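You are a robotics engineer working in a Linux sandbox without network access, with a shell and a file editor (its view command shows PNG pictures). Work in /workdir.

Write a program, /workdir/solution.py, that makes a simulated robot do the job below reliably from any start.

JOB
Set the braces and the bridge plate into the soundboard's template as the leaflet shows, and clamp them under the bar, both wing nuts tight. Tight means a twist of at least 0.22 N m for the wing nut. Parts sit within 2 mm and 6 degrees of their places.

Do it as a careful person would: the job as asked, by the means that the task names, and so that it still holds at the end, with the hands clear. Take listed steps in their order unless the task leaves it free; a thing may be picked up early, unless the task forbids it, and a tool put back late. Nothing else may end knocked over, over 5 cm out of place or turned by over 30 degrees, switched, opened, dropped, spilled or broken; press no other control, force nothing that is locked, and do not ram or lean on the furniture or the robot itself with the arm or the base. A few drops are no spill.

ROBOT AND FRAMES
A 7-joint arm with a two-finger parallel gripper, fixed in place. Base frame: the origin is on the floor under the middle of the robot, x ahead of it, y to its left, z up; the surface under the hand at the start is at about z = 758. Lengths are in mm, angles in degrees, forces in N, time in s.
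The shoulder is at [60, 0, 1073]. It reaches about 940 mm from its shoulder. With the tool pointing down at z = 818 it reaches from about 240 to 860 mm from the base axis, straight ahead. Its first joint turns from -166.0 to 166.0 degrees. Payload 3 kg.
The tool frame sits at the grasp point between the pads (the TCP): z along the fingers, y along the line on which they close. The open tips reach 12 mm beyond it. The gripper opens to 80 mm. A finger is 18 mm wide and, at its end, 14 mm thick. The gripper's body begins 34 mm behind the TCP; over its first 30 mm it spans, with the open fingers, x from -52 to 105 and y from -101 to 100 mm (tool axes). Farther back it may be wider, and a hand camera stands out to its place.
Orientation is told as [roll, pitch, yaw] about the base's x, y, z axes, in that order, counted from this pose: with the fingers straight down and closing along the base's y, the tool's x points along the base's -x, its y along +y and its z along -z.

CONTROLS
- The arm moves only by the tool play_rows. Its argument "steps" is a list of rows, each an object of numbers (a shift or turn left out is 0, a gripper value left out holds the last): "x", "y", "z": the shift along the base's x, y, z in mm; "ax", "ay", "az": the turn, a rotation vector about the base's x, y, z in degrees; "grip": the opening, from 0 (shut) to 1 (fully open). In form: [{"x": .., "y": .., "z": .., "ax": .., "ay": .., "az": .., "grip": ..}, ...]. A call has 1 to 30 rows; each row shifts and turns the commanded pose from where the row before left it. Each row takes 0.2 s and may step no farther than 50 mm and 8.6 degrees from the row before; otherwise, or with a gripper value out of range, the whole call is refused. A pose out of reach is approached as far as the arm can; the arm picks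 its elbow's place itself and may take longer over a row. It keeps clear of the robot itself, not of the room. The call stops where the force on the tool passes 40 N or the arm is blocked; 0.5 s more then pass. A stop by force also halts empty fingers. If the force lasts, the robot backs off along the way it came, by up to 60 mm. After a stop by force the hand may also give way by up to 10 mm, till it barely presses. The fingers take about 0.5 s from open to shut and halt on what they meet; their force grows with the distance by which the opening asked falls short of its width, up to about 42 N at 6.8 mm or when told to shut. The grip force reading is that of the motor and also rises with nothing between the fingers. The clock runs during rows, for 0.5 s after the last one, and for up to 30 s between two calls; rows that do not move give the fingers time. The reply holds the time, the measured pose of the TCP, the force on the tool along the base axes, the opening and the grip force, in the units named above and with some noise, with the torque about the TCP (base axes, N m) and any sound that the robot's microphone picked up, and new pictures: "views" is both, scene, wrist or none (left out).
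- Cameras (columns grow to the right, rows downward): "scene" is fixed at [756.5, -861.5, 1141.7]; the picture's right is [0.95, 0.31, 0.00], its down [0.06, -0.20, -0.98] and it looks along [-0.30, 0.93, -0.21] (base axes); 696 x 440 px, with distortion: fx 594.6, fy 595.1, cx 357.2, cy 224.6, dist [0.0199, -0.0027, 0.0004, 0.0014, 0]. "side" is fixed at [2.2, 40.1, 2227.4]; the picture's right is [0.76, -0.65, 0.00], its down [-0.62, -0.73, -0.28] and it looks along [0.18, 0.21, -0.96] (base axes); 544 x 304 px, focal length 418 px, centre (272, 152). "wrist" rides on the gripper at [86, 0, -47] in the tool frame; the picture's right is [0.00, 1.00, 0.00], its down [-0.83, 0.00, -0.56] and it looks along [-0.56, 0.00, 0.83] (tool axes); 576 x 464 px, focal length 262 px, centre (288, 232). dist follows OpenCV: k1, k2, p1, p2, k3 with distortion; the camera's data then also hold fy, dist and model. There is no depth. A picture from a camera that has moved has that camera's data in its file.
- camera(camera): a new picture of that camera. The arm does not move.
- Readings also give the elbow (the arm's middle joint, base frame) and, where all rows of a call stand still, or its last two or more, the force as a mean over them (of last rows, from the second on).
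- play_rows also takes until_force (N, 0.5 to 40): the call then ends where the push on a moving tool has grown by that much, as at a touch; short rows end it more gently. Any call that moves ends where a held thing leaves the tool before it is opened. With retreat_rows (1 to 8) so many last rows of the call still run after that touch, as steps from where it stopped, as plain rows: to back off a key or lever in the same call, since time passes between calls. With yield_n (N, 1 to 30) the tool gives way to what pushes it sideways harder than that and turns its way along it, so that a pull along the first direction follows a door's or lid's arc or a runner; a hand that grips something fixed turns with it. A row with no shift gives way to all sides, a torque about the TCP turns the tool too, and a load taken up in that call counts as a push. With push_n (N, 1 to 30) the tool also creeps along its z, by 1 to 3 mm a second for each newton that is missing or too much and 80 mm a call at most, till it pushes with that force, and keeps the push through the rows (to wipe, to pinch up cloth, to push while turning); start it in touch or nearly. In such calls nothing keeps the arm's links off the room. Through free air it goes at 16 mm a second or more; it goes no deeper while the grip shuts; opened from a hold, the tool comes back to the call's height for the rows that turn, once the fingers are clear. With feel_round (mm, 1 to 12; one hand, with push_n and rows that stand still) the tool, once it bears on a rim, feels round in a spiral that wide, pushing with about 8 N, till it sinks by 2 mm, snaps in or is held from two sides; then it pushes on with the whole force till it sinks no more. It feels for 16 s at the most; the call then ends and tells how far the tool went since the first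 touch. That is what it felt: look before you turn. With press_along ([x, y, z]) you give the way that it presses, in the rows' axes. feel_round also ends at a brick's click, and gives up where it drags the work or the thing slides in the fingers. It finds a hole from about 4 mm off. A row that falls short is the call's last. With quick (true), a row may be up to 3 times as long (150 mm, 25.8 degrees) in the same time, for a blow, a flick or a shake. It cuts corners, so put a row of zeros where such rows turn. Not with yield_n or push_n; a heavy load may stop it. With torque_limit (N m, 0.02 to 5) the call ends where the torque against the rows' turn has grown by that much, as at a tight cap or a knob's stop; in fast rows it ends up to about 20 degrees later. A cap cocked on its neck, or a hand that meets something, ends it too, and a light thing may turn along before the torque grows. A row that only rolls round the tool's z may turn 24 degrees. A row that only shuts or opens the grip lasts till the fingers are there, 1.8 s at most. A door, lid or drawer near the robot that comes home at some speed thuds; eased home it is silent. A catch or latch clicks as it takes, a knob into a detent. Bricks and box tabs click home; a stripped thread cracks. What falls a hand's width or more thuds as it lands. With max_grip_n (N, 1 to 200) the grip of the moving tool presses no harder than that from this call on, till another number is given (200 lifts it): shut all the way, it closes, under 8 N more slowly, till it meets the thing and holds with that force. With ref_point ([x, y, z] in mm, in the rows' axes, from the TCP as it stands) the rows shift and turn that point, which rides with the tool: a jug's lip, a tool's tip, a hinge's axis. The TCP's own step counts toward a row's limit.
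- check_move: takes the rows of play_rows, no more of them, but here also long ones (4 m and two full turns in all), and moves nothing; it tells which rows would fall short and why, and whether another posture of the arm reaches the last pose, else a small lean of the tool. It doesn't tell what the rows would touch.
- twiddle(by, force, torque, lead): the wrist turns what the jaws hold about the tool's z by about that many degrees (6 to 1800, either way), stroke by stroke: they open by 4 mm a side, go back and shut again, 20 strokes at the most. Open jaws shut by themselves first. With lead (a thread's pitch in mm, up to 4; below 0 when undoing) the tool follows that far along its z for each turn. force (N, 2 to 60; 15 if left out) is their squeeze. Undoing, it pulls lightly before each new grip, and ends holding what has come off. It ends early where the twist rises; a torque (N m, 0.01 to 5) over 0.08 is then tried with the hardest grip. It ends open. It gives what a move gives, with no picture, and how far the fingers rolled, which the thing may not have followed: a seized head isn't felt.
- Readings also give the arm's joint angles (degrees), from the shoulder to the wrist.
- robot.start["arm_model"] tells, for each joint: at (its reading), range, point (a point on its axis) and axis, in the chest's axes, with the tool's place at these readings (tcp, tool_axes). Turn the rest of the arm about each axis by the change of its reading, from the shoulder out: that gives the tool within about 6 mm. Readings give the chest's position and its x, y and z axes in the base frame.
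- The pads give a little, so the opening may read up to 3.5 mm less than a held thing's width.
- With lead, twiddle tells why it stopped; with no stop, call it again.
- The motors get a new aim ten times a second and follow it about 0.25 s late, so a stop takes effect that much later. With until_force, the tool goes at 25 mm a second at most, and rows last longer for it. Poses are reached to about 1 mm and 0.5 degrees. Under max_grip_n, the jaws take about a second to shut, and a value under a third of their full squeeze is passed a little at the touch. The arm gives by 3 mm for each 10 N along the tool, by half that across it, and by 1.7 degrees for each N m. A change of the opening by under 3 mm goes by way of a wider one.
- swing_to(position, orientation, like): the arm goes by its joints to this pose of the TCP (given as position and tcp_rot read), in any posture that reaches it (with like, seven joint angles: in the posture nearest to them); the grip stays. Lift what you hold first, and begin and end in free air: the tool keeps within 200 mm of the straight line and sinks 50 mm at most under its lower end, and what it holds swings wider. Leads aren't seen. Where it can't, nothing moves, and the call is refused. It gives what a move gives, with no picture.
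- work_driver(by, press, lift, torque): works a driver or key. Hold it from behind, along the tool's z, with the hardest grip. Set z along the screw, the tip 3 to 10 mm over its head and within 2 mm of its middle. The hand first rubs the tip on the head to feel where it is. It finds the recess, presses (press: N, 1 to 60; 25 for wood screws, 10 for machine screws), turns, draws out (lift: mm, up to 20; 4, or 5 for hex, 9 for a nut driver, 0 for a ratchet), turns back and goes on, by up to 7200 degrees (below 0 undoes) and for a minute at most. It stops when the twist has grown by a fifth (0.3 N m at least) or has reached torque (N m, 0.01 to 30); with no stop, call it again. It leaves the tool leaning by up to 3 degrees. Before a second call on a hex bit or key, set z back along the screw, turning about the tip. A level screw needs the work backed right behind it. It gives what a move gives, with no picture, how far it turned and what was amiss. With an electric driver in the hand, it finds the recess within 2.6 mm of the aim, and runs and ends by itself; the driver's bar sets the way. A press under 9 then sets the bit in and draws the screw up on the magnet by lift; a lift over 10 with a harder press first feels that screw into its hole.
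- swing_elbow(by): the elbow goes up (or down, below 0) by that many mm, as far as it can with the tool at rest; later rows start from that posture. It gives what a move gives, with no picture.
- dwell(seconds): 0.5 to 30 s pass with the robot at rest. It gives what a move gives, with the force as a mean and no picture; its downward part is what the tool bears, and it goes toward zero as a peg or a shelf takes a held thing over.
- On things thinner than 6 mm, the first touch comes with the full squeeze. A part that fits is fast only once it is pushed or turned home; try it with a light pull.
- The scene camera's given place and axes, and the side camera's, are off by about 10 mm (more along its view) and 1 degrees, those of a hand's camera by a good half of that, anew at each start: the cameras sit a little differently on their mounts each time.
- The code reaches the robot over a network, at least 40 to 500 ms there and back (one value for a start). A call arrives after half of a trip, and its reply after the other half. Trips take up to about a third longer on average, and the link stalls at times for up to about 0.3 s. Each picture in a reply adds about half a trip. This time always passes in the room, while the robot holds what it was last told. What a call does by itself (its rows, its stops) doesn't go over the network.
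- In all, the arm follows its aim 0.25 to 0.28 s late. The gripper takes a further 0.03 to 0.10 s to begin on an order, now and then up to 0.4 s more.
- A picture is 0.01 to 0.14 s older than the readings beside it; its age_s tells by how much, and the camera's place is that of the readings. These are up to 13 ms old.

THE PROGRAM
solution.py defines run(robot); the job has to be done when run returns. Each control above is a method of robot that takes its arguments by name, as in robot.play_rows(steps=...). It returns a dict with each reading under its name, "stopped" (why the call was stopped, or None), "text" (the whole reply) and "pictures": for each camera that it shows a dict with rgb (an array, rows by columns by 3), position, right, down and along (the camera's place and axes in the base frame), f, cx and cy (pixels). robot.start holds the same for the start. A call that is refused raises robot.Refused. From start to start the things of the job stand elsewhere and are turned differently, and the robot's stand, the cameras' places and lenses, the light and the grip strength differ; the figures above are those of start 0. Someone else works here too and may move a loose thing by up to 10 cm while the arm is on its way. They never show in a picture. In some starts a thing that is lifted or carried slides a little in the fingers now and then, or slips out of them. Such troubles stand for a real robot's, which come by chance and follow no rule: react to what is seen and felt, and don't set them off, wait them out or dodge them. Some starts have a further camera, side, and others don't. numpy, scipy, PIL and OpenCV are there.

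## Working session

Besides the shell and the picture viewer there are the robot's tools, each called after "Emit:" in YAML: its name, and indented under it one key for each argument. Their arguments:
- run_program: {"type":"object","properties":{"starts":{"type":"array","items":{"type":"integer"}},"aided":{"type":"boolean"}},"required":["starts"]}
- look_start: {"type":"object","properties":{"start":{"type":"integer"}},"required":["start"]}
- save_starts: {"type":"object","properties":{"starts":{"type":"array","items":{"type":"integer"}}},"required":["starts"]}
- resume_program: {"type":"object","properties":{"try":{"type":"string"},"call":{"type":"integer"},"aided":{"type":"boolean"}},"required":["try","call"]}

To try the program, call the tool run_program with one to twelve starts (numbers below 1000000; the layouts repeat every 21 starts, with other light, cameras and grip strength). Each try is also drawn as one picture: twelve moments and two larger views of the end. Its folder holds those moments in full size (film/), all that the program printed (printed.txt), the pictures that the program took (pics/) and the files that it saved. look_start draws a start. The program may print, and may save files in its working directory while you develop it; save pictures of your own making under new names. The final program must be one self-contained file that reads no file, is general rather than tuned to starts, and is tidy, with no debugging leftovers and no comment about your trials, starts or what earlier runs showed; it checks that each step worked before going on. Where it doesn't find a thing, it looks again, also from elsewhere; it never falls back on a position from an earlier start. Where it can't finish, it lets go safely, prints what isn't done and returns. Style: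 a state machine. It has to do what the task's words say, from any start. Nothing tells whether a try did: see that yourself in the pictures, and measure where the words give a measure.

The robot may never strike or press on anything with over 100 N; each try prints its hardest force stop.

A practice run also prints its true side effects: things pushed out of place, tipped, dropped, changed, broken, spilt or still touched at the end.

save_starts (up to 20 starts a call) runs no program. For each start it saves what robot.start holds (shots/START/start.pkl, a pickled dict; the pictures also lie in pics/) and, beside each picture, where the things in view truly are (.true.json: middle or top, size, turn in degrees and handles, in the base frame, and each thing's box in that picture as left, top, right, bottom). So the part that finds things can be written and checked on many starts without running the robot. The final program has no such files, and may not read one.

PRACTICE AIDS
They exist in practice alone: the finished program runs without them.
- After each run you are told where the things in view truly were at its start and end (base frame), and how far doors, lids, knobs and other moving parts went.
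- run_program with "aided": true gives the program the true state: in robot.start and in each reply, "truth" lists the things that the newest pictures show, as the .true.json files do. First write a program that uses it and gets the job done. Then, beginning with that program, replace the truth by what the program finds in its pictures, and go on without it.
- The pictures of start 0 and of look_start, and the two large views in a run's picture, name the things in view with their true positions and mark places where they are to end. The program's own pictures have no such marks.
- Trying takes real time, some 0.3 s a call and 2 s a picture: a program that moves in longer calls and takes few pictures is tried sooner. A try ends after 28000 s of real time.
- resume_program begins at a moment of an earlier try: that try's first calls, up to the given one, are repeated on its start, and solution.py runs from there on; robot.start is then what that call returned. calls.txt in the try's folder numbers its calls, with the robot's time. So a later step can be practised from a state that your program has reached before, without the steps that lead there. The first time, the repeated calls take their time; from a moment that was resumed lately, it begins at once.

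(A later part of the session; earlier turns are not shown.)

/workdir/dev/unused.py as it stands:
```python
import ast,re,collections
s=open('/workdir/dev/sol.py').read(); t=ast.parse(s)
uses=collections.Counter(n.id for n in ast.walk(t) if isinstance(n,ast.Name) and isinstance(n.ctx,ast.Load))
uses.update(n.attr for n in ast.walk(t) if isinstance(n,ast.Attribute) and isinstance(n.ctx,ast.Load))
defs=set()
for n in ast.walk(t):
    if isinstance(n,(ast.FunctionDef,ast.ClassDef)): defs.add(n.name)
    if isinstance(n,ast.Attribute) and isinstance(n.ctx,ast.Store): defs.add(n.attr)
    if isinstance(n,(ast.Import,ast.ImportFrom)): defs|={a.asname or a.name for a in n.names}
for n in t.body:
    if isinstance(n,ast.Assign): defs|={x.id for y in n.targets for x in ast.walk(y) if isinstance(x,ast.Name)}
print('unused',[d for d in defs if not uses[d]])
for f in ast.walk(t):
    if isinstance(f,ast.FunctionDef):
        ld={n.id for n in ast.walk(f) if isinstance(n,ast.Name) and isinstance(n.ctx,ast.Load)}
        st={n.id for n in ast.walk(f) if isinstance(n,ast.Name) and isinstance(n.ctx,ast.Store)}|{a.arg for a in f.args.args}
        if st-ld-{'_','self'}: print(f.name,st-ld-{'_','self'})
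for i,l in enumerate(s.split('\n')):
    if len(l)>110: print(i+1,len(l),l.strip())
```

```bash
cd /workdir && ls && ls dev && wc -l dev/src/* && cat dev/build.py
```

```text
dev
pics
runs
shots
solution.py
start0
a.py
b.py
ba8.pkl
base.py
build.py
c.py
clean_ctx12.py
crop.py
d.py
dry.py
dryA.txt
dryB.txt
drym.py
e.py
e1.py
e2.py
e3.py
e4.py
e5.py
e6.py
e7.py
e8.py
e9.py
ed.py
f.py
fitgeo.py
fl.sh
forced.py
fs.sh
g.py
geo.py
h.py
health.py
i.py
init.pkl
j.py
k.py
l.py
lay.py
lays.pkl.gz
lays.py
lg.sh
load.py
m.py
m_scene_0.png
m_scene_1.png
m_scene_2.png
m_side_0.png
m_side_1.png
m_side_2.png
m_wrist_0.png
m_wrist_1.png
m_wrist_2.png
mk13.py
mont.py
n.py
nl.sh
o.py
p.py
pair.py
q.py
r.py
s.py
show.py
show2.py
show3.py
show4.py
sol.py
sol_dev.py
src
src_ctx10
src_ctx11
src_ctx12
src_ctx3
src_ctx6
src_ctx7
src_ctx8
src_ctx9
t.png
t2.png
tail_lib.py
tail_log.py
tail_p.py
tail_s.py
tail_stop.py
tail_survey.py
tail_x1.py
tail_x10.py
tail_x11.py
tail_x12.py
tail_x13.py
tail_x14.py
tail_x15.py
tail_x16.py
tail_x17.py
tail_x18.py
tail_x19.py
tail_x2.py
tail_x3.py
tail_x4.py
tail_x5.py
tail_x6.py
tail_x6b.py
tail_x7.py
tail_x8.py
tail_x9.py
tile.py
u.py
unused.py
v.py
w.py
why.py
y.py
y2.py
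z.py
   312 dev/src/10_model.py
   242 dev/src/20_view.py
   288 dev/src/30_fit.py
   109 dev/src/35_trace.py
   543 dev/src/40_plan.py
   136 dev/src/50_arm.py
   611 dev/src/60_job.py
  2241 total
# build.py: clean solution.py; build.py TAIL...: a stub that reads the dev build (never counts as the final program)
import glob,sys
src=''.join(open(f).read() for f in sorted(glob.glob('/workdir/dev/src/*.py')))
open('/workdir/dev/sol.py','w').write(src)
if sys.argv[1:]==['-']: sys.exit()
if sys.argv[1:]:
    for t in sys.argv[1:]: src+='\n'+open(f'/workdir/dev/tail_{t}.py').read()
    open('/workdir/dev/sol_dev.py','w').write(src)
    src="exec(compile(open('/workdir/dev/sol_dev.py').read(),'/workdir/dev/sol_dev.py','exec'))\n"
open('/workdir/solution.py','w').write(src)
```

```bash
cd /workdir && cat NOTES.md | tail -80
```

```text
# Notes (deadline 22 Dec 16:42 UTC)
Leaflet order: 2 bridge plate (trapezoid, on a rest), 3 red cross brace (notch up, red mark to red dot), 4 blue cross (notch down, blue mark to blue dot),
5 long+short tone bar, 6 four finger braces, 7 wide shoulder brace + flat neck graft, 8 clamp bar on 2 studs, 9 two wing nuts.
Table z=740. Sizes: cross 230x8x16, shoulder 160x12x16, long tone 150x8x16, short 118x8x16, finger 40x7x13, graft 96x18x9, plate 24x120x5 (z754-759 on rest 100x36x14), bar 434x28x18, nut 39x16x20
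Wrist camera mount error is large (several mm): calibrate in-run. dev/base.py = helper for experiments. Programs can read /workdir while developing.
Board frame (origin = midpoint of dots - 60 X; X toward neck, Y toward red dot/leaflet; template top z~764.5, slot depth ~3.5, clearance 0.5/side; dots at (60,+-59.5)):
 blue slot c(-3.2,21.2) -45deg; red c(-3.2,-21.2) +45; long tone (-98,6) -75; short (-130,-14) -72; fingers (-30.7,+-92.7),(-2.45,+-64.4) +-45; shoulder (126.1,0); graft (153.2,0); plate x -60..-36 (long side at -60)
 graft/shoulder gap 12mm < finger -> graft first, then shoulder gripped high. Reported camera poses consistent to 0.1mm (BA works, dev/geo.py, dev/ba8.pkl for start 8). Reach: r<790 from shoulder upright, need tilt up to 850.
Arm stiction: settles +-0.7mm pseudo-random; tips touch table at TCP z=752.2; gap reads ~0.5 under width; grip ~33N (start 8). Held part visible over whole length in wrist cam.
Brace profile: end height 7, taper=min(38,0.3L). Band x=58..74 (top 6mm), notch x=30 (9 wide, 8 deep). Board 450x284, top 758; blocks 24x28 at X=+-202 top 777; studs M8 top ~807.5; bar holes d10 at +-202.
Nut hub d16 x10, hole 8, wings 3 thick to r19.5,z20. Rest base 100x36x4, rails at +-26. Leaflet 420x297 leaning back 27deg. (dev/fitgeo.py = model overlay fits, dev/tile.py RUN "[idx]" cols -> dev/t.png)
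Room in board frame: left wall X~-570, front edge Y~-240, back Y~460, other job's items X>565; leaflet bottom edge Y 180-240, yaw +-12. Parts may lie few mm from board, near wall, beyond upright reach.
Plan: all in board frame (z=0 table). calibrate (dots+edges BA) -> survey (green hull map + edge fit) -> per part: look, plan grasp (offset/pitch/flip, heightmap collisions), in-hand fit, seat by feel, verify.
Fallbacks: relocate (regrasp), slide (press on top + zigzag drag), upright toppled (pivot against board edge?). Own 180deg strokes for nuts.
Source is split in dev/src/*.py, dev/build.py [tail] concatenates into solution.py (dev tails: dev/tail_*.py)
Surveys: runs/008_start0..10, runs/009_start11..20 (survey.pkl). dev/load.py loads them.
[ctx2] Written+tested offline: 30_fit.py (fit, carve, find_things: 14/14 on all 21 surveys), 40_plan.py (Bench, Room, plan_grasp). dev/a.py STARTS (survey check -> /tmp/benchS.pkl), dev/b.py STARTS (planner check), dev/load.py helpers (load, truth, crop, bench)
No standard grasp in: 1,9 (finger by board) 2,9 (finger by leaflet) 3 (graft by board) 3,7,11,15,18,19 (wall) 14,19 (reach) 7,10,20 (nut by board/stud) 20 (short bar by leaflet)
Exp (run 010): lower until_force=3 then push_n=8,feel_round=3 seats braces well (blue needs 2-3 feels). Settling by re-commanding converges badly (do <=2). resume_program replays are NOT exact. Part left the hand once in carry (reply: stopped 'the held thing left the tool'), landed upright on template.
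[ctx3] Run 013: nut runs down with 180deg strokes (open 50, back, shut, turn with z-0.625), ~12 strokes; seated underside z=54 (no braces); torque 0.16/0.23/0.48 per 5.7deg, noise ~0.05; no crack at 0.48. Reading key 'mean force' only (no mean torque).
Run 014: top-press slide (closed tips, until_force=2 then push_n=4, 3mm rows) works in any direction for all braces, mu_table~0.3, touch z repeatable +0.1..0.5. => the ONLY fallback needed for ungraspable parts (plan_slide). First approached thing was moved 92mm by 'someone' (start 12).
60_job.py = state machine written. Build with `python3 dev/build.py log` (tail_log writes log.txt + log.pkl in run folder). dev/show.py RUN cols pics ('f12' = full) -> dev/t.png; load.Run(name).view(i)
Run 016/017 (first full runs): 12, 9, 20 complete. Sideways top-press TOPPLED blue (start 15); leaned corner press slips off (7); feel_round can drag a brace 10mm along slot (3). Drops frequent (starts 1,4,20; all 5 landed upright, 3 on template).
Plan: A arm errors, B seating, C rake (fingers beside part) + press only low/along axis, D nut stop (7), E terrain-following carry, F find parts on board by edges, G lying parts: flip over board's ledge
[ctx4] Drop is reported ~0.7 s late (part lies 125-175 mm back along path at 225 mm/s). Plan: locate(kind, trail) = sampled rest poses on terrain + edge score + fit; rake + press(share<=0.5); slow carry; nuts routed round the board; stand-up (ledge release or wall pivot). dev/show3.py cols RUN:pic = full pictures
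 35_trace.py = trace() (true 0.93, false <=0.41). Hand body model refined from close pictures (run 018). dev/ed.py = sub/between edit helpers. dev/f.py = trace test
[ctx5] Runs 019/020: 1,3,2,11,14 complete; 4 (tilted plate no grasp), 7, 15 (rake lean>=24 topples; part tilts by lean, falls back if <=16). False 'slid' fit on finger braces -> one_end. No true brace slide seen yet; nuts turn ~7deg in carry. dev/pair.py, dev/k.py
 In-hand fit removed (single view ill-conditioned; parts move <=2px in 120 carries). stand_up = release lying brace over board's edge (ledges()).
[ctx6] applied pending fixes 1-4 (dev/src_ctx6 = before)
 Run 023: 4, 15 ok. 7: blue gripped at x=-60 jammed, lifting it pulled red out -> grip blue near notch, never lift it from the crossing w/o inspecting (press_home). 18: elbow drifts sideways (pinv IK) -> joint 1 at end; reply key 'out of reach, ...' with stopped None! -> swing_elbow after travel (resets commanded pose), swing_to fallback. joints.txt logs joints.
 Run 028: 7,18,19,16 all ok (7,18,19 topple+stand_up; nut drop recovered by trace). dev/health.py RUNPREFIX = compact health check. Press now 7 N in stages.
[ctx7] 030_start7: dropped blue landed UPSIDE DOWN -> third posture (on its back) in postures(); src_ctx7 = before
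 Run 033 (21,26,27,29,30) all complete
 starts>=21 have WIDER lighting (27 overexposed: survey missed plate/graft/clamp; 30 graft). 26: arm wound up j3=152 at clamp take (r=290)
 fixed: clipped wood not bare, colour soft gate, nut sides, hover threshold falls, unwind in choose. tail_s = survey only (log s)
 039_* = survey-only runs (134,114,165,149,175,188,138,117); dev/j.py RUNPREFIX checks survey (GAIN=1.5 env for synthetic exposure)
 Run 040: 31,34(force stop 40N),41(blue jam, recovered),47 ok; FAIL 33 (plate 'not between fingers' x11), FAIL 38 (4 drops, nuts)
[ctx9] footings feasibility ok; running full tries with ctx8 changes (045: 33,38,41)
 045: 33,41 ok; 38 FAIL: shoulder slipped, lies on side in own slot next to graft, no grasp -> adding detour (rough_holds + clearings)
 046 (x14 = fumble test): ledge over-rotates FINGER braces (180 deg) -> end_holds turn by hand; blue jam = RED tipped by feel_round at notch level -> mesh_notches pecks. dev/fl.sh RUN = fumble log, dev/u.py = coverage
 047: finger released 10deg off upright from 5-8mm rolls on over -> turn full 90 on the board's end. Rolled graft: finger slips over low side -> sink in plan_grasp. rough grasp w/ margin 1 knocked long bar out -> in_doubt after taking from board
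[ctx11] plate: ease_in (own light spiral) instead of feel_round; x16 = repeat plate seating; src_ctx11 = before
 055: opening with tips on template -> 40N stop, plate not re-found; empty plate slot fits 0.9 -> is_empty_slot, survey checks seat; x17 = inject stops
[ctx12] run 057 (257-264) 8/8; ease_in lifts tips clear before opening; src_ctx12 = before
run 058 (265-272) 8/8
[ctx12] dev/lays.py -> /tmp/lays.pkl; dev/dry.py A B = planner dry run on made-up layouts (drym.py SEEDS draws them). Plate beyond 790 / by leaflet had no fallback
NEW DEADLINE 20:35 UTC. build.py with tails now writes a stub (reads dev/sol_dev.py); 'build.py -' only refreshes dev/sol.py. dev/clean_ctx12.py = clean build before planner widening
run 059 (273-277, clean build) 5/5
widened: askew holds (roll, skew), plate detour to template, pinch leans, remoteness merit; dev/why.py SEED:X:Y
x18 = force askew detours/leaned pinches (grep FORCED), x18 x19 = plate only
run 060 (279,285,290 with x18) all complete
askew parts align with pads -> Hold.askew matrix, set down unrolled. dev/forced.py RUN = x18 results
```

```bash
cd /workdir && cp -r dev/src dev/src_ctx13 && cat dev/tail_x18.py dev/tail_x19.py && cat dev/forced.py && python3 dev/build.py log x18 && cat solution.py && python3 dev/unused.py
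```

```text
# force askew detours and leaned pinches
from collections import Counter
_choose18=Job.choose; _CNT=Counter(); _rng=np.random.default_rng()
def _angles(h):
    r=(h.askew@h.tool)[:3,:3]; return abs(round(np.degrees(np.arcsin(r[2,1])))),round(np.degrees(np.arcsin(r[2,0]))),round(wrap(2*(bearing(r[:,1])-90))/2)
def choose(self):
    nxt=_choose18(self); key=len(self.steps)
    if _J.get('plate_only') and key<14: return self.finish
    if nxt!=self.take or self.grasp.aside or self.part.kind is CLAMP or _CNT[key]>=(3 if self.part.kind is NUT else 1): return nxt
    _CNT[key]+=1; part=self.part; room=self.bench.room(part); sh=self.arm.shoulder; seats=seats_for(*self.steps[0])
    for _ in range(12):
        if part.kind is NUT:
            al=[s for s in pinches() if norm(heading_and_lean(s.hold)[1])>17]; al=[s for s in al if s.gap==(46,12,12)[_CNT[key]-1]]
            s=al[_rng.integers(len(al))]; shift=pose(*apply(pose(yaw=_rng.uniform(0,360)),(35,0,0))); moved=Thing(NUT,shift@part.stance)
            if all(within_reach(t,sh) and room.admits(t,finger_points(s.gap),3) for t in (part.stance@s.hold,shift@part.stance@s.hold)) and room.headroom(moved.underside,15)>-2 and moved.pose[1,3]>-190:
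                self.slide=(s,shift,moved.pose); _log('FORCED pinch gap',s.gap,'roll,pitch',_angles(Hold(s.hold,0,0))[:2]); return self.slide_clear
            continue
        roll=_rng.choice([18,18,9] if part.kind is not FINGER else [18,9,0,0]); pitch=_rng.choice([0,8,16,24,32])*_rng.choice([-1,1]); skew=_rng.choice([15,30,30]) if part.kind is FINGER else 0
        ways=[h for h in rough_holds(part.kind) if h.excess and (lambda a:a[0]==roll and abs(a[1]-pitch)<4 and abs(abs(a[2])-skew)<3)(_angles(h))]
        stop=[p for p in clearings(part.kind,room) if plan_grasp(Thing(part.kind,p),seats,room,sh,EASY)]
        if _rng.uniform()<.5: stop=[p for p in stop if p[2,3]>5] or stop
        g=plan_grasp(part,stop,room,sh,np.inf,lambda k:ways)
        if g:
            self.grasp=replace(g,aside=True); _log('FORCED',part.kind.name[:6],'roll,pitch,skew',roll,pitch,skew,'tips',(g.hold@pose(z=TIP))[:3,3],'gap',g.gap,'to',g.seat[:3,3],round(bearing(g.seat[:3,0]))); return self.take
    return nxt
Job.choose=choose
_J['plate_only']=True
import sys,glob,re
for d in sorted(glob.glob(f'/workdir/runs/{sys.argv[1]}*')):
    print(d[-12:]); cur=None
    for l in open(d+'/log.txt'):
        l=re.sub(r' +',' ',l.strip())
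        if l.startswith('FORCED'): cur=l[7:].replace('roll,pitch,skew ','').replace('roll,pitch ','').replace('[ ','[').replace('. ',' ').replace('.]',']')
        elif cur and '/grip' in l: cur+=' G'+l.split('gap')[-1]+' F'+str(round(max(abs(float(x)) for x in re.search(r'F \[([^]]*)\]',l)[1].split())))
        elif cur and 'TROUBLE' in l: cur+=' !'+l[8:40]
        elif cur and (l.startswith('trace') or l.startswith('survey')):
            print(' ',cur,'=>',re.sub(r'\.\d+(?=[] ].*\] .*pics)','',l.split('->')[-1]).split('pics')[0].replace('[ ','[')); cur=None
exec(compile(open('/workdir/dev/sol_dev.py').read(),'/workdir/dev/sol_dev.py','exec'))
unused ['__init__']
```

```bash
cd /workdir && cat dev/src/40_plan.py
```

```text
# ---------------------------------------------------------------------------- planning

WORK_AREA = (620.0, 350.0)
CLUTTER_HEIGHT = 30.0
MAX_STRETCH = 708.0
MAX_WRIST_TURN = 140.0
RELEASE_SLACK = 2.5
OVERHANG = 1.5
EASY = 12               # the cost under which a grasp needs no preparing
# The gripper's body, the box on its one side, the camera on its other, and the wrist.
BODY_POINTS = np.concatenate([
    *(lattice((-x, x), (-y, y), (z, z), 8)
      for x, y, z in ((19, 96, -34), (23, 102, -43), (27, 102, -65), (32, 102, -100))),
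    lattice((-53, -28), (-19, 19), (-84, -43), 9),
    *(lattice((x, x), (-19, 19), (z, z), 8) for x, z in (
        (40, -78), (55, -70), (68, -60), (78, -53), (88, -46), (98, -56), (108, -68), (92, -86))),
    *(at_height(circle(58, 12), z) for z in (-110, -180, -260))])


@cache
def finger_points(gap):
    """Points on the tips and the outer faces of the fingers."""
    points = []
    for z, inner, outer, half in FINGER_LEVELS[:3]:
        points.append(lattice((-half, half), (gap / 2 + inner, gap / 2 + outer), (z, z), 2.5))
    points.append(lattice((-10, 10), (gap / 2 + 2, gap / 2 + 22), (-16, -16), 4))
    points = np.concatenate(points)
    return np.r_[points, points * (1, -1, 1)]


def within_reach(tool, shoulder):
    return (stretch(tool, shoulder) < MAX_STRETCH and norm((tool[:3, 3] - shoulder)[:2]) > 230 and
            abs(wrist_turn(tool, shoulder)) < MAX_WRIST_TURN and wrist_place(tool, shoulder)[2] > 115)


def strain(tool, shoulder):
    """A cost for poses near the limits of the arm."""
    return (max(stretch(tool, shoulder) - 660, 0) / 6 +
            max(abs(wrist_turn(tool, shoulder)) - 110, 0) / 10)


class Bench:
    """What is known to stand where."""

    def __init__(self, views):
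        free = carve(views, 0)[0]
        wall, front = np.argmax(free.sum(0) > 60), np.argmax(free.sum(1) > 200)
        right, back = (WORK_AREA - MAP_ORIGIN).astype(int)
        leaflet = find_leaflet(free)
        self.surface = np.zeros(MAP_SHAPE, bool)
        self.surface[front + 3:, wall + 3:] = True
        stand = apply(leaflet, lattice((-212, 212), (0, 200), (0, 0), 500))
        self.surface &= ~footprint([FIXTURE[0].corners, stand], 2)
        self.region = self.surface.copy()
        self.region[back:] = self.region[:, right:] = False
        self.fixed = np.zeros(MAP_SHAPE, np.float32)
        self.fixed[:, :wall] = 2000
        for depth in range(0, 140, 3):
            step = apply(leaflet, lattice((-214, 214), (depth, 200), (0, 0), 500))
            self.fixed[footprint([step])] = (depth + 3) / LEAFLET_SLOPE
        for solid in FIXTURE:
            self.fixed[footprint([solid.corners])] = solid.corners[:, 2].max()
        for polygon, height in ((TEMPLATE, TEMPLATE_TOP), (SOUND_HOLE, BOARD_TOP)):
            cv2.fillPoly(self.fixed, [np.round(polygon - MAP_ORIGIN).astype(np.int32)], height)
        self.loose, self.seated, self.rests = [], [], []
        self.clutter = np.zeros(MAP_SHAPE, bool)

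    def update(self, views, wanted):
        """Replaces the loose things by those that the views show."""
        self.loose = find_things(views, wanted, self.region)
        for thing in self.loose:
            if thing.kind is PLATE and thing.pose[2, 3] > REST.height / 2:
                self.rests = [Thing(REST, raised(thing.pose, -REST.height))]
        known = footprint([c for thing in self.loose + self.rests for c in thing.corners], 9)
        self.clutter = grown(grown(carve(views, 3)[1] & self.surface & ~known, -2), 3)

    def add(self, thing):
        self.loose.append(thing)
        self.clutter &= ~footprint(thing.corners, 16)

    def leads(self):
        """Trails for a part that is missing: through unknown things, and all over the board."""
        count, _, stats, centres = cv2.connectedComponentsWithStats(np.uint8(self.clutter & self.region))
        yaws = range(0, 180, 10)
        trails = [[pose(*centres[i] + MAP_ORIGIN, 0, yaw) for yaw in yaws]
                  for i in range(1, count) if stats[i, 4] > 150]
        return trails + [[pose(*point, yaw) for point in lattice((x, x + 100), (y, y + 120), (24, 24), 25)
                          for yaw in yaws] for x in (-230, -110, 10, 130) for y in (-130, 10)]

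    def floor(self, thing):
        """The map of where a thing may be slid to."""
        level = self.surface if thing.pose[2, 3] < 5 else self.fixed == TEMPLATE_TOP
        return level | footprint(thing.corners, 4)

    def terrain(self, without=None):
        """The heights of all that is known."""
        heights = self.fixed.copy()
        for thing in self.loose + self.seated + self.rests:
            for solid, corners in zip(thing.kind.solids, thing.corners) if thing is not without else ():
                cells = footprint([corners])
                places = at_height(np.argwhere(cells)[:, ::-1] + MAP_ORIGIN, 0)
                tops = [(apply(thing.pose, face[0]) - places) @ normal / normal[2] for face, normal
                        in zip(solid.faces, solid.normals @ thing.pose[:3, :3].T) if normal[2] > 0.5]
                heights[cells] = np.maximum(heights[cells], np.min(tops, axis=0))
        return heights

    def room(self, without=None):
        return Room(np.maximum(self.terrain(without), np.float32(CLUTTER_HEIGHT) * self.clutter))


class Room:
    """A height map for keeping the hand clear."""

    def __init__(self, heights):
        self.heights, self.padded = heights, {}

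    def headroom(self, points, margin):
        """How high the lowest of some points is above what lies within a margin of it."""
        if margin not in self.padded:
            kernel = cv2.getStructuringElement(cv2.MORPH_ELLIPSE, (2 * margin + 1,) * 2)
            self.padded[margin] = cv2.dilate(self.heights, kernel)
        return np.min(points[:, 2] - sample(self.padded[margin], points[:, :2] - MAP_ORIGIN))

    @cached_property
    def elbowroom(self):
        """The map of the distance to the wall or the leaflet, as far as it matters to the hand."""
        return np.minimum(cv2.distanceTransform(np.uint8(self.heights <= STUD_TOP), cv2.DIST_L2, 5), 130)

    def admits(self, tool, fingers, margin):
        return (self.headroom(apply(tool, fingers), margin) > 0.3 and
                self.headroom(apply(tool, BODY_POINTS), margin + 2) > 2)


def wrist_turn(tool, shoulder):
    """How far the wrist is turned from the middle of its range."""
    return wrap(heading_and_lean(tool)[0] - bearing(tool[:3, 3] - shoulder) - 45)


def wrist_place(tool, shoulder):
    """Where the wrist is when the arm holds this pose with the least stretch."""
    behind = tool[:3, 3] - 207 * tool[:3, 2]
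    inward = shoulder - behind
    inward -= inward @ tool[:3, 2] * tool[:3, 2]
    return behind + 88 * inward / norm(inward)


def stretch(tool, shoulder):
    return norm(wrist_place(tool, shoulder) - shoulder)


def drawn_in(tool, shoulder, room=None):
    """A pose for looking, moved toward the robot until it is within reach and clear."""
    for _ in range(30):
        if stretch(tool, shoulder) < MAX_STRETCH - 3 and (
                room is None or room.admits(tool, finger_points(FULL_GAP), 10)):
            break
        back = (shoulder - tool[:3, 3])[:2]
        tool = pose(*back / norm(back) * 10, 3) @ tool
    return tool


def line(start, goal, pace=45.0):
    """A straight path with at most that many mm from pose to pose."""
    step = step_between(start, goal)
    count = int(max(norm(step[:3]) / pace, norm(step[3:]) / 8)) + 1
    return [stepped(start, step * k / count) for k in range(1, count + 1)]


def screw(start, axis, angle, sink, pace):
    """A clockwise turn about a vertical axis, with at most that many degrees from pose to pose."""
    count = int(np.ceil(abs(angle) / pace))
    return [pose(*axis, -sink * k / count, -angle * k / count) @ pose(*-axis) @ start
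            for k in range(1, count + 1)]


def arc(start, goal, shoulder, inward=0.0, pace=45.0):
    """A path that swings round the shoulder and keeps the wrist within its range."""
    def polar(tool):
        offset = tool[:3, 3] - shoulder
        return np.r_[norm(offset[:2]), bearing(offset), offset[2], wrist_turn(tool, shoulder),
                     heading_and_lean(tool)[1]]

    def cartesian(share):
        radius, azimuth, z, turn, *lean = first + share * change
        radius -= inward * np.sin(np.pi * share)
        place = shoulder + apply(pose(z=z, yaw=azimuth), (radius, 0, 0))
        return stepped(hand_pose(*place, azimuth + turn + 45), np.r_[0, 0, 0, lean])

    first, change = polar(start), polar(goal) - polar(start)
    change[1] = wrap(change[1])
    sweep = np.radians(change[1]) * max(first[0], first[0] + change[0])
    length = norm([abs(change[0]) + np.pi * inward, sweep, change[2]])
    turn = np.hypot(change[1] + change[3], norm(change[4:]))
    count = int(max(length, 6 * turn) / pace) + 1
    return [cartesian(k / count) for k in range(1, count + 1)]


def plan_route(start, goal, room, shoulder, points, pace):
    """The lowest clear way up, across and down for some points of the tool frame."""
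    high = max(start[2, 3], goal[2, 3])
    options = product((0, 12, 25, 40, 60, 90, 130, 180, 240), (0, 60, 130, 200))
    for lift, inward in sorted(options, key=lambda option: option[0] + option[1] / 2):
        ends = [raised(end, max(min(high, 80) + lift - end[2, 3], 0)) for end in (start, goal)]
        fine = arc(*ends, shoulder, inward, 12)
        margin = [min(10, 1 + min(k, len(fine) - 1 - k)) for k in range(len(fine))]
        if all(norm((tool[:3, 3] - shoulder)[:2]) > 220 and room.headroom(apply(tool, points), m) > 7
               for tool, m in zip(fine, margin)):
            return (line(start, ends[0], pace) + [ends[0]] + arc(*ends, shoulder, inward, pace) +
                    [ends[1]] + line(ends[1], goal, pace))
    raise Trouble('no clear way is found')


def way_round_board(start, stud):
    """Places over the level bench by which a nut gets to a stud; a fall does least harm there."""
    side = np.sign(stud[0])
    if norm(start, np.inf) < 225 and abs(start[1]) < 142:
        return []
    front = [(x, -185) for x in side * np.array([-265, 0, 265]) if side * x > side * start[0]]
    return np.array([*front * bool(side * start[0] < 225 and (start[1] < 142 or side * start[0] < 0)),
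                     (side * 265, 0)])


def last_stretch(trail, end):
    """The poses of a trail that led up to a pose on it. A fall is noticed about that late."""
    distances = np.array([norm(step_between(place, end)) for place in trail])
    return [place for place, distance in zip(trail[:distances.argmin()], distances) if distance < 110] + [end]


# The tool's pose in a part's frame, and what lies between the pads there. The hand may come askew by
# some turn, with an excess of opening; the part then turns to the pads as they close.
Hold = namedtuple('Hold', 'tool width cost askew excess', defaults=[np.eye(4), 0])


@dataclass
class Grasp:
    """A hold, the opening to come with, and where the part goes: to its seat, or aside first."""
    hold: np.ndarray
    askew: np.ndarray
    width: float
    gap: float
    seat: np.ndarray
    cost: float
    aside: bool = False


def end_holds(kind):
    """Ways to grip a toppled nut or finger brace by its ends, with the lowest corners of the pads.

    The hand leans toward the part's top, so that leaning the other way turns the part upright.
    """
    ways = []
    for lean, way in product(range(0, 49, 4), (1, -1)):
        tool = hand_pose(0, 0, 0.5, 90 - 90 * way, way * lean) @ pose(way * PAD_HALF_WIDTH, 0, -TIP)
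        if kind.tilt:
            corner = pose(np.interp(lean, (0, 16, 48), (13, 7.5, 5.5)))
            ways.append(Hold(corner @ tool, kind.width, lean / 16))
        elif lean >= 32:
            corner = pose(0, 5.5 - kind.width / 2, kind.height - BRACE_END, 90)
            ways.append(Hold(corner @ tool, kind.length, (48 - lean) / 8))
    return sorted(ways, key=lambda way: way.cost)


def holds_at(places, tips):
    """Holds at some places (x, y, skew, width, height, cost), with the fingertips at some heights."""
    ways = []
    for place, tip, way, pitch in product(places, tips, (1, -1), range(-40, 41, 8)):
        x, y, skew, width, height, cost = place
        slant = abs(np.sin(np.radians(pitch)))
        depth = height - tip - 0.5 * PAD_HALF_WIDTH * slant
        if depth >= 2.8:
            tool = hand_pose(x, y, tip + PAD_HALF_WIDTH * slant, 90 - 90 * way + skew, pitch) @ pose(z=-TIP)
            ways.append(Hold(tool, width, cost + abs(pitch) / 4 + max(8 - depth, 0)))
    return sorted(ways, key=lambda way: way.cost)


def offsets(limit):
    return np.arange(-(limit // 5), limit // 5 + 1) * 5


@cache
def holds(kind):
    """Ways to grip a part across its width so that its pose in the hand is known, the best first."""
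    if kind.toppled_from in (NUT, FINGER):
        return end_holds(kind)
    limit, tips, skews = kind.length / 2 - 12, (5.5, 10.5), (0,)
    if kind is NUT:
        limit, tips, skews = 0, (2,), (0, -14, 14, -28, 28)
    elif kind is PLATE:
        limit, tips = 10, (2,)
    elif kind is CLAMP:
        limit = 45
    elif kind.toppled_from:
        limit, tips = kind.length / 2 - taper(kind.length) - 4, (2,)
    # Gripped far from its notch, the blue brace pivots in the fingers and jams at the crossing.
    best_x, weight = {CLAMP: (0, 0.3), BLUE: (10, 0.2)}.get(kind, (0, 0.06))
    return holds_at([(x, 0, skew, kind.width, kind.top(abs(x) + 5), abs(x - best_x) * weight + abs(skew) / 7)
                     for x, skew in product(offsets(limit), skews)
                     if not (kind.mark and abs(x - NOTCH_X) < 12)], tips)


def askew_holds(kind, hold):
    """Ways to come to a hold with the hand leaning toward one finger or, on a short part, also turned."""
    tips = (hold.tool @ pose(z=TIP))[:3, 3]
    depth = kind.top(tips[0]) - tips[2]
    overlap = min(depth, kind.height)
    middle = pose(*tips[:2], kind.top(tips[0]) - overlap / 2)
    ways = []
    for roll, skew in product((0, -9, 9, -18, 18), (0, -15, 15, -30, 30) if kind is FINGER else (0,)):
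        rise, slant = np.abs(np.tan(np.radians([roll, skew])))
        if (roll or skew) and depth - rise * hold.width / 2 > 3.5:
            ways.append(Hold(hold.tool, hold.width, hold.cost + 4 + abs(roll) / 2 + abs(skew) / 5,
                             middle @ pose(yaw=skew, roll=roll) @ inv(middle),
                             rise * overlap + slant * (2 * PAD_HALF_WIDTH + 4)))
    return ways


@cache
def rough_holds(kind):
    """Ways to get a part out of a tight or far place: high up, where it tapers, by its ends or askew."""
    if kind is PLATE:
        ways = holds_at([(x, 0, 0, kind.width, kind.height, 0) for x in offsets(25)], (2, -1, -4, -7))
    elif kind.colour == 'spruce':
        standing = kind.toppled_from or kind
        width_at = (lambda x: kind.width) if kind.width == standing.width else standing.top
        places = [(x, (width_at(abs(x) - 5) - kind.width) / 2, 0, width_at(abs(x) - 5), kind.top(abs(x) + 5),
                   abs(x) / 30) for x in offsets(kind.length / 2 - 8)]
        if kind.length < FULL_GAP:
            end = kind.length / 2
            places.append((0, (width_at(end) - kind.width) / 2, 90, kind.length, kind.top(end), 1))
        ways = holds_at(places, (2, 4.5, 7, 10))
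    else:
        return holds(kind)
    if not kind.toppled_from:
        ways += [way for hold in ways if hold.width == kind.width for way in askew_holds(kind, hold)]
    return sorted(ways, key=lambda way: way.cost)


def plan_grasp(thing, seats, room, shoulder, limit=np.inf, ways=holds):
    """The best grasp under a cost that suits both where a part lies and one of its seats."""
    kind, stance, best = thing.kind, thing.stance, None
    margins = {5: 0, 3: 2, 2: 6, 1: 14}
    roll = abs(thing.pose[2, 1]) if abs(thing.pose[2, 1]) > 0.1 and kind.colour != 'steel' else 0
    bulge, sag = kind.height * roll, kind.width / 2 * roll
    for hold, width, cost, askew, excess in ways(kind):
        if cost >= limit:
            break
        gaps = {margin: round(width + excess + bulge) + 2 * margin + 2 for margin in margins}
        headroom = room.headroom(apply(stance @ askew @ hold, finger_points(gaps[1])), 1)
        lift = np.clip(0.5 + sag - headroom, 0, 2)
        hold, cost = raised(hold, lift - sag), cost + 2 * lift
        tool = stance @ askew @ hold
        if not (room.admits(tool, finger_points(gaps[1]), 1) and within_reach(tool, shoulder)):
            continue
        margin = next(m for m in margins if room.admits(tool, finger_points(gaps[m]), m))
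        cost += margins[margin] + strain(tool, shoulder)
        for seat in seats:
            if cost >= limit:
                break
            there = raised(seat @ hold, 2 if kind is PLATE else 0)
            fingers = finger_points(round(width) + 2 * RELEASE_SLACK)
            spare = next((m for m in margins if room.admits(there, fingers, m)), None)
            if spare and within_reach(there, shoulder):
                total = cost + margins[spare] / 2 + strain(there, shoulder)
                if total < limit:
                    best = Grasp(hold, askew, width, gaps[margin], seat, total, bool(kind.toppled_from))
                    limit = total
    return best


def clearings(kind, room):
    """Poses in which a part lies free on the bench or on the tail of the template.

    The fingertips may reach below the plate, so its poses are some way up.
    """
    if kind is PLATE:
        return [pose(-120, 0, TEMPLATE_TOP + 8, yaw) for yaw in (-90, -60, -120, 90, 60, 120)]
    places = [*product((-320, 320, -400, 400), (-40, -90, -140), (0,), (0, 180, 90, 270)),
              *product((-160,), (0,), (TEMPLATE_TOP,), (90, 270))]
    things = [Thing(kind, pose(*place)) for place in places]
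    return [thing.pose for thing in things
            if thing.underside[:, 1].min() > -190 and room.headroom(thing.underside, 20) > -1]


def plan_detour(thing, stopovers, room, shoulder, limit=np.inf):
    """A grasp under a cost by which a part is only moved to a stopover, to be gripped anew."""
    grasp = plan_grasp(thing, stopovers, room, shoulder, limit - EASY / 2, rough_holds)
    return grasp and replace(grasp, cost=grasp.cost + EASY / 2, aside=True)


def landing(kind, ledge):
    """The brace on its foot, as it comes down from a ledge."""
    return Thing(kind.toppled_from, ledge @ pose(0, -9, -BOARD_TOP))


def ledges(kind, seats, room, shoulder):
    """Poses in which a toppled brace juts out over the board's edge, its foot outward.

    Let go there, it tips off and makes a quarter turn on its way down to the bench.
    """
    length, width = BOARD_SIZE
    ways = [pose(yaw=yaw) @ pose(x, -across / 2 - OVERHANG, BOARD_TOP)
            for yaw, (along, across) in zip(range(0, 360, 90), [(length, width), (width, length)] * 2)
            for x in np.linspace(15 - along / 2, along / 2 - 15, 7)]
    strip = lattice((-kind.length / 2 - 5, kind.length / 2 + 5), (-25, -4), (1 - BOARD_TOP,) * 2, 4)
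    clear = [way for way in ways if room.headroom(apply(way, strip), 3) > 0 and
             room.headroom(Thing(kind, way).underside, 3) > -1]
    return [way for way in clear if plan_grasp(landing(kind, way), seats, room, shoulder, EASY)] or clear


def footings(thing, room, shoulder):
    """Poses in which a toppled nut or finger brace is turned back up, on an end of the board.

    There the hand can lean far. A nut rights itself if it is let go nearly upright.
    """
    kind = thing.kind
    if kind.toppled_from is FINGER:
        turn = raised(set_down(kind.solids, pose(roll=90)), 11)
        return [pose(side * (220 - kind.height), y, BOARD_TOP, 90 * side) @ turn
                for side in (-1, 1) for y in (-80, 80)]
    for tilt in (5, 15, 25):
        turn = set_down(kind.solids, pose(pitch=tilt - kind.tilt))
        ways = [pose(side * 193, y, BOARD_TOP, 90 + 90 * side + yaw) @ turn
                for side in (-1, 1) for y in (-90, 90) for yaw in (-30, 0, 30)]
        if plan_grasp(thing, ways, room, shoulder, EASY):
            break
    return ways


def goals_for(thing, seats, room, shoulder):
    """Where a part goes next: to its seat, or first to where it gets back on its foot."""
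    if thing.kind.toppled_from in (NUT, FINGER):
        return footings(thing, room, shoulder)
    return ledges(thing.kind, seats, room, shoulder) if thing.kind.toppled_from else seats


@dataclass
class Slide:
    """A way to slide a part: the fingers pinch it, press on its top, or rake it along from one side.

    It holds the tool's first pose and the directions to go in, both in the part's frame. A rake
    goes some way (the play) before the part has turned to it (by the skew) and moves along.
    """
    hold: np.ndarray
    gap: float
    angles: tuple
    play: float = 0.0
    skew: float = 0.0
    may_topple: bool = False
    pinch: bool = False


def pinches():
    """Ways to drag a nut by the ends of both wings, or by the faces of one."""
    ends = [(hand_pose(0, y, 10, heading + skew), 46)
            for y, skew in ((0, 0), (0, -14), (0, 14), (-4, 0), (4, 0)) for heading in (90, -90)]
    faces = [(hand_pose(x, 0, 8, heading), 12) for x in (-20, 20) for heading in (0, 180)]
    leans = sorted(product((0, -12, 12, -24, 24, -36, 36), (0, -9, 9, -18, 18)),
                   key=lambda lean: abs(lean[0]) + 3 * abs(lean[1]))
    return [Slide(tips @ pose(0, 0, 0, 0, *lean) @ pose(z=-TIP), gap, tuple(range(0, 360, 15)), pinch=True)
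            for lean in leans for tips, gap in ends * (not lean[1]) + faces]


@cache
def rakes(kind):
    """Ways to push on a part's flank with the sides of both fingers, the best first.

    A tall part tilts until it lies against fingers that lean over it.
    """
    gap = float(np.clip(kind.length - 46, 4, 70))
    ways = []
    for x, side, skew, way, lean in product(
            (0, -gap / 3, gap / 3), (90, -90), (0, -12, 12, -24, 24), (1, -1), range(0, 33, 8)):
        play = (6 + (gap / 2 + 14 + abs(x)) * abs(np.tan(np.radians(skew))) +
                (kind.height - 2) * np.tan(np.radians(lean)))
        tool = (pose(yaw=skew) @ pose(x, yaw=side) @
                hand_pose(1 - play - kind.width / 2, 0, 2.5, 90 - 90 * way, way * lean) @
                pose(way * PAD_HALF_WIDTH, 0, -TIP))
        topples = np.tan(np.radians(lean)) > 0.65 * kind.width / kind.height
        ways.append((abs(x) / 4 + lean + abs(skew), Slide(tool, gap, (side + skew,), play, skew, topples)))
    return [slide for _, slide in sorted(ways, key=lambda way: way[0])]


@cache
def presses(kind):
    """Ways to press on a part with the fingertips, the best first.

    A tall part tips over unless it goes mostly along its length.
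    """
    angles = tuple(angle for angle in np.arange(28) * 90 / 7
                   if abs(np.sin(np.radians(angle))) <= 0.9 * kind.width / kind.height)
    flat = max(kind.length / 2 - taper(kind.length) - 10, 0)
    brink = flat and flat + 14
    leans = [(0, 0), *((pitch, 0) for pitch in (-10, 10, -20, 20, -30, 30)),
             *((0, roll) for roll in (-8, 8, -16, 16))]
    ways = []
    for x, y, heading, (pitch, roll) in product(
            {0, -flat, flat, -brink, brink}, (0, -4, 4, -8, 8), range(0, 360, 30), leans):
        if not (y and (pitch or roll)):
            lowest = pose(8 * np.sign(pitch), 12 * np.sign(roll), -TIP)
            tool = hand_pose(x, y, kind.height, heading, pitch, roll) @ lowest
            ways.append((abs(x) / 20 + abs(y) / 2 + abs(pitch) / 2 + abs(roll), Slide(tool, 0, angles)))
    return [slide for _, slide in sorted(ways, key=lambda way: way[0])]


def plan_slide(thing, room, floor, shoulder, merit, bold=True):
    """A short slide over the floor (a map) to a place that has some merit, or None.

    Returns the slide, the tool's shift and the part's new pose. A bold one may topple the part.
    """
    def shift(angle, distance):
        return pose(*apply(pose(yaw=bearing(thing.pose[:3, 0]) + angle), (distance, 0, 0)))

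    def admitted(slide, angle=0, distance=0):
        tools = (shift(angle, d) @ stance @ slide.hold for d in np.arange(distance, -10, -10).clip(0))
        return all(within_reach(tool, shoulder) and room.admits(tool, finger_points(slide.gap), margin)
                   for tool in tools)

    stance, every = thing.stance, rakes(thing.kind)
    safe = [slide for slide in every if not slide.may_topple]
    square = [slide for slide in safe if not slide.skew]
    from_above = pinches() if thing.kind is NUT else presses(thing.kind)
    for slides, margin in [(square, 3), (safe, 3), (from_above, 3)] + bold * [(every, 3), (from_above, 1)]:
        slides = [slide for slide in slides if admitted(slide)]
        ways = {(angle, slide.skew) for slide in slides for angle in slide.angles}
        for distance in range(15, 140, 10):
            found = []
            for angle, skew in sorted(ways):
                moved = Thing(thing.kind, shift(angle, distance) @ stance @ pose(yaw=skew))
                points = moved.underside
                if (room.headroom(points, min(distance // 10, 3)) < -4 or
                        not sample(floor, points[:, :2] - MAP_ORIGIN).all()):
                    ways.remove((angle, skew))
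                    continue
                slide = next((slide for slide in slides if angle in slide.angles and
                              admitted(slide, angle, distance + slide.play)), None)
                value = slide and merit(moved)
                if value:
                    found.append((value, slide, shift(angle, distance + slide.play), moved.pose))
            if found:
                return max(found, key=lambda way: way[0])[1:]
    return None
```

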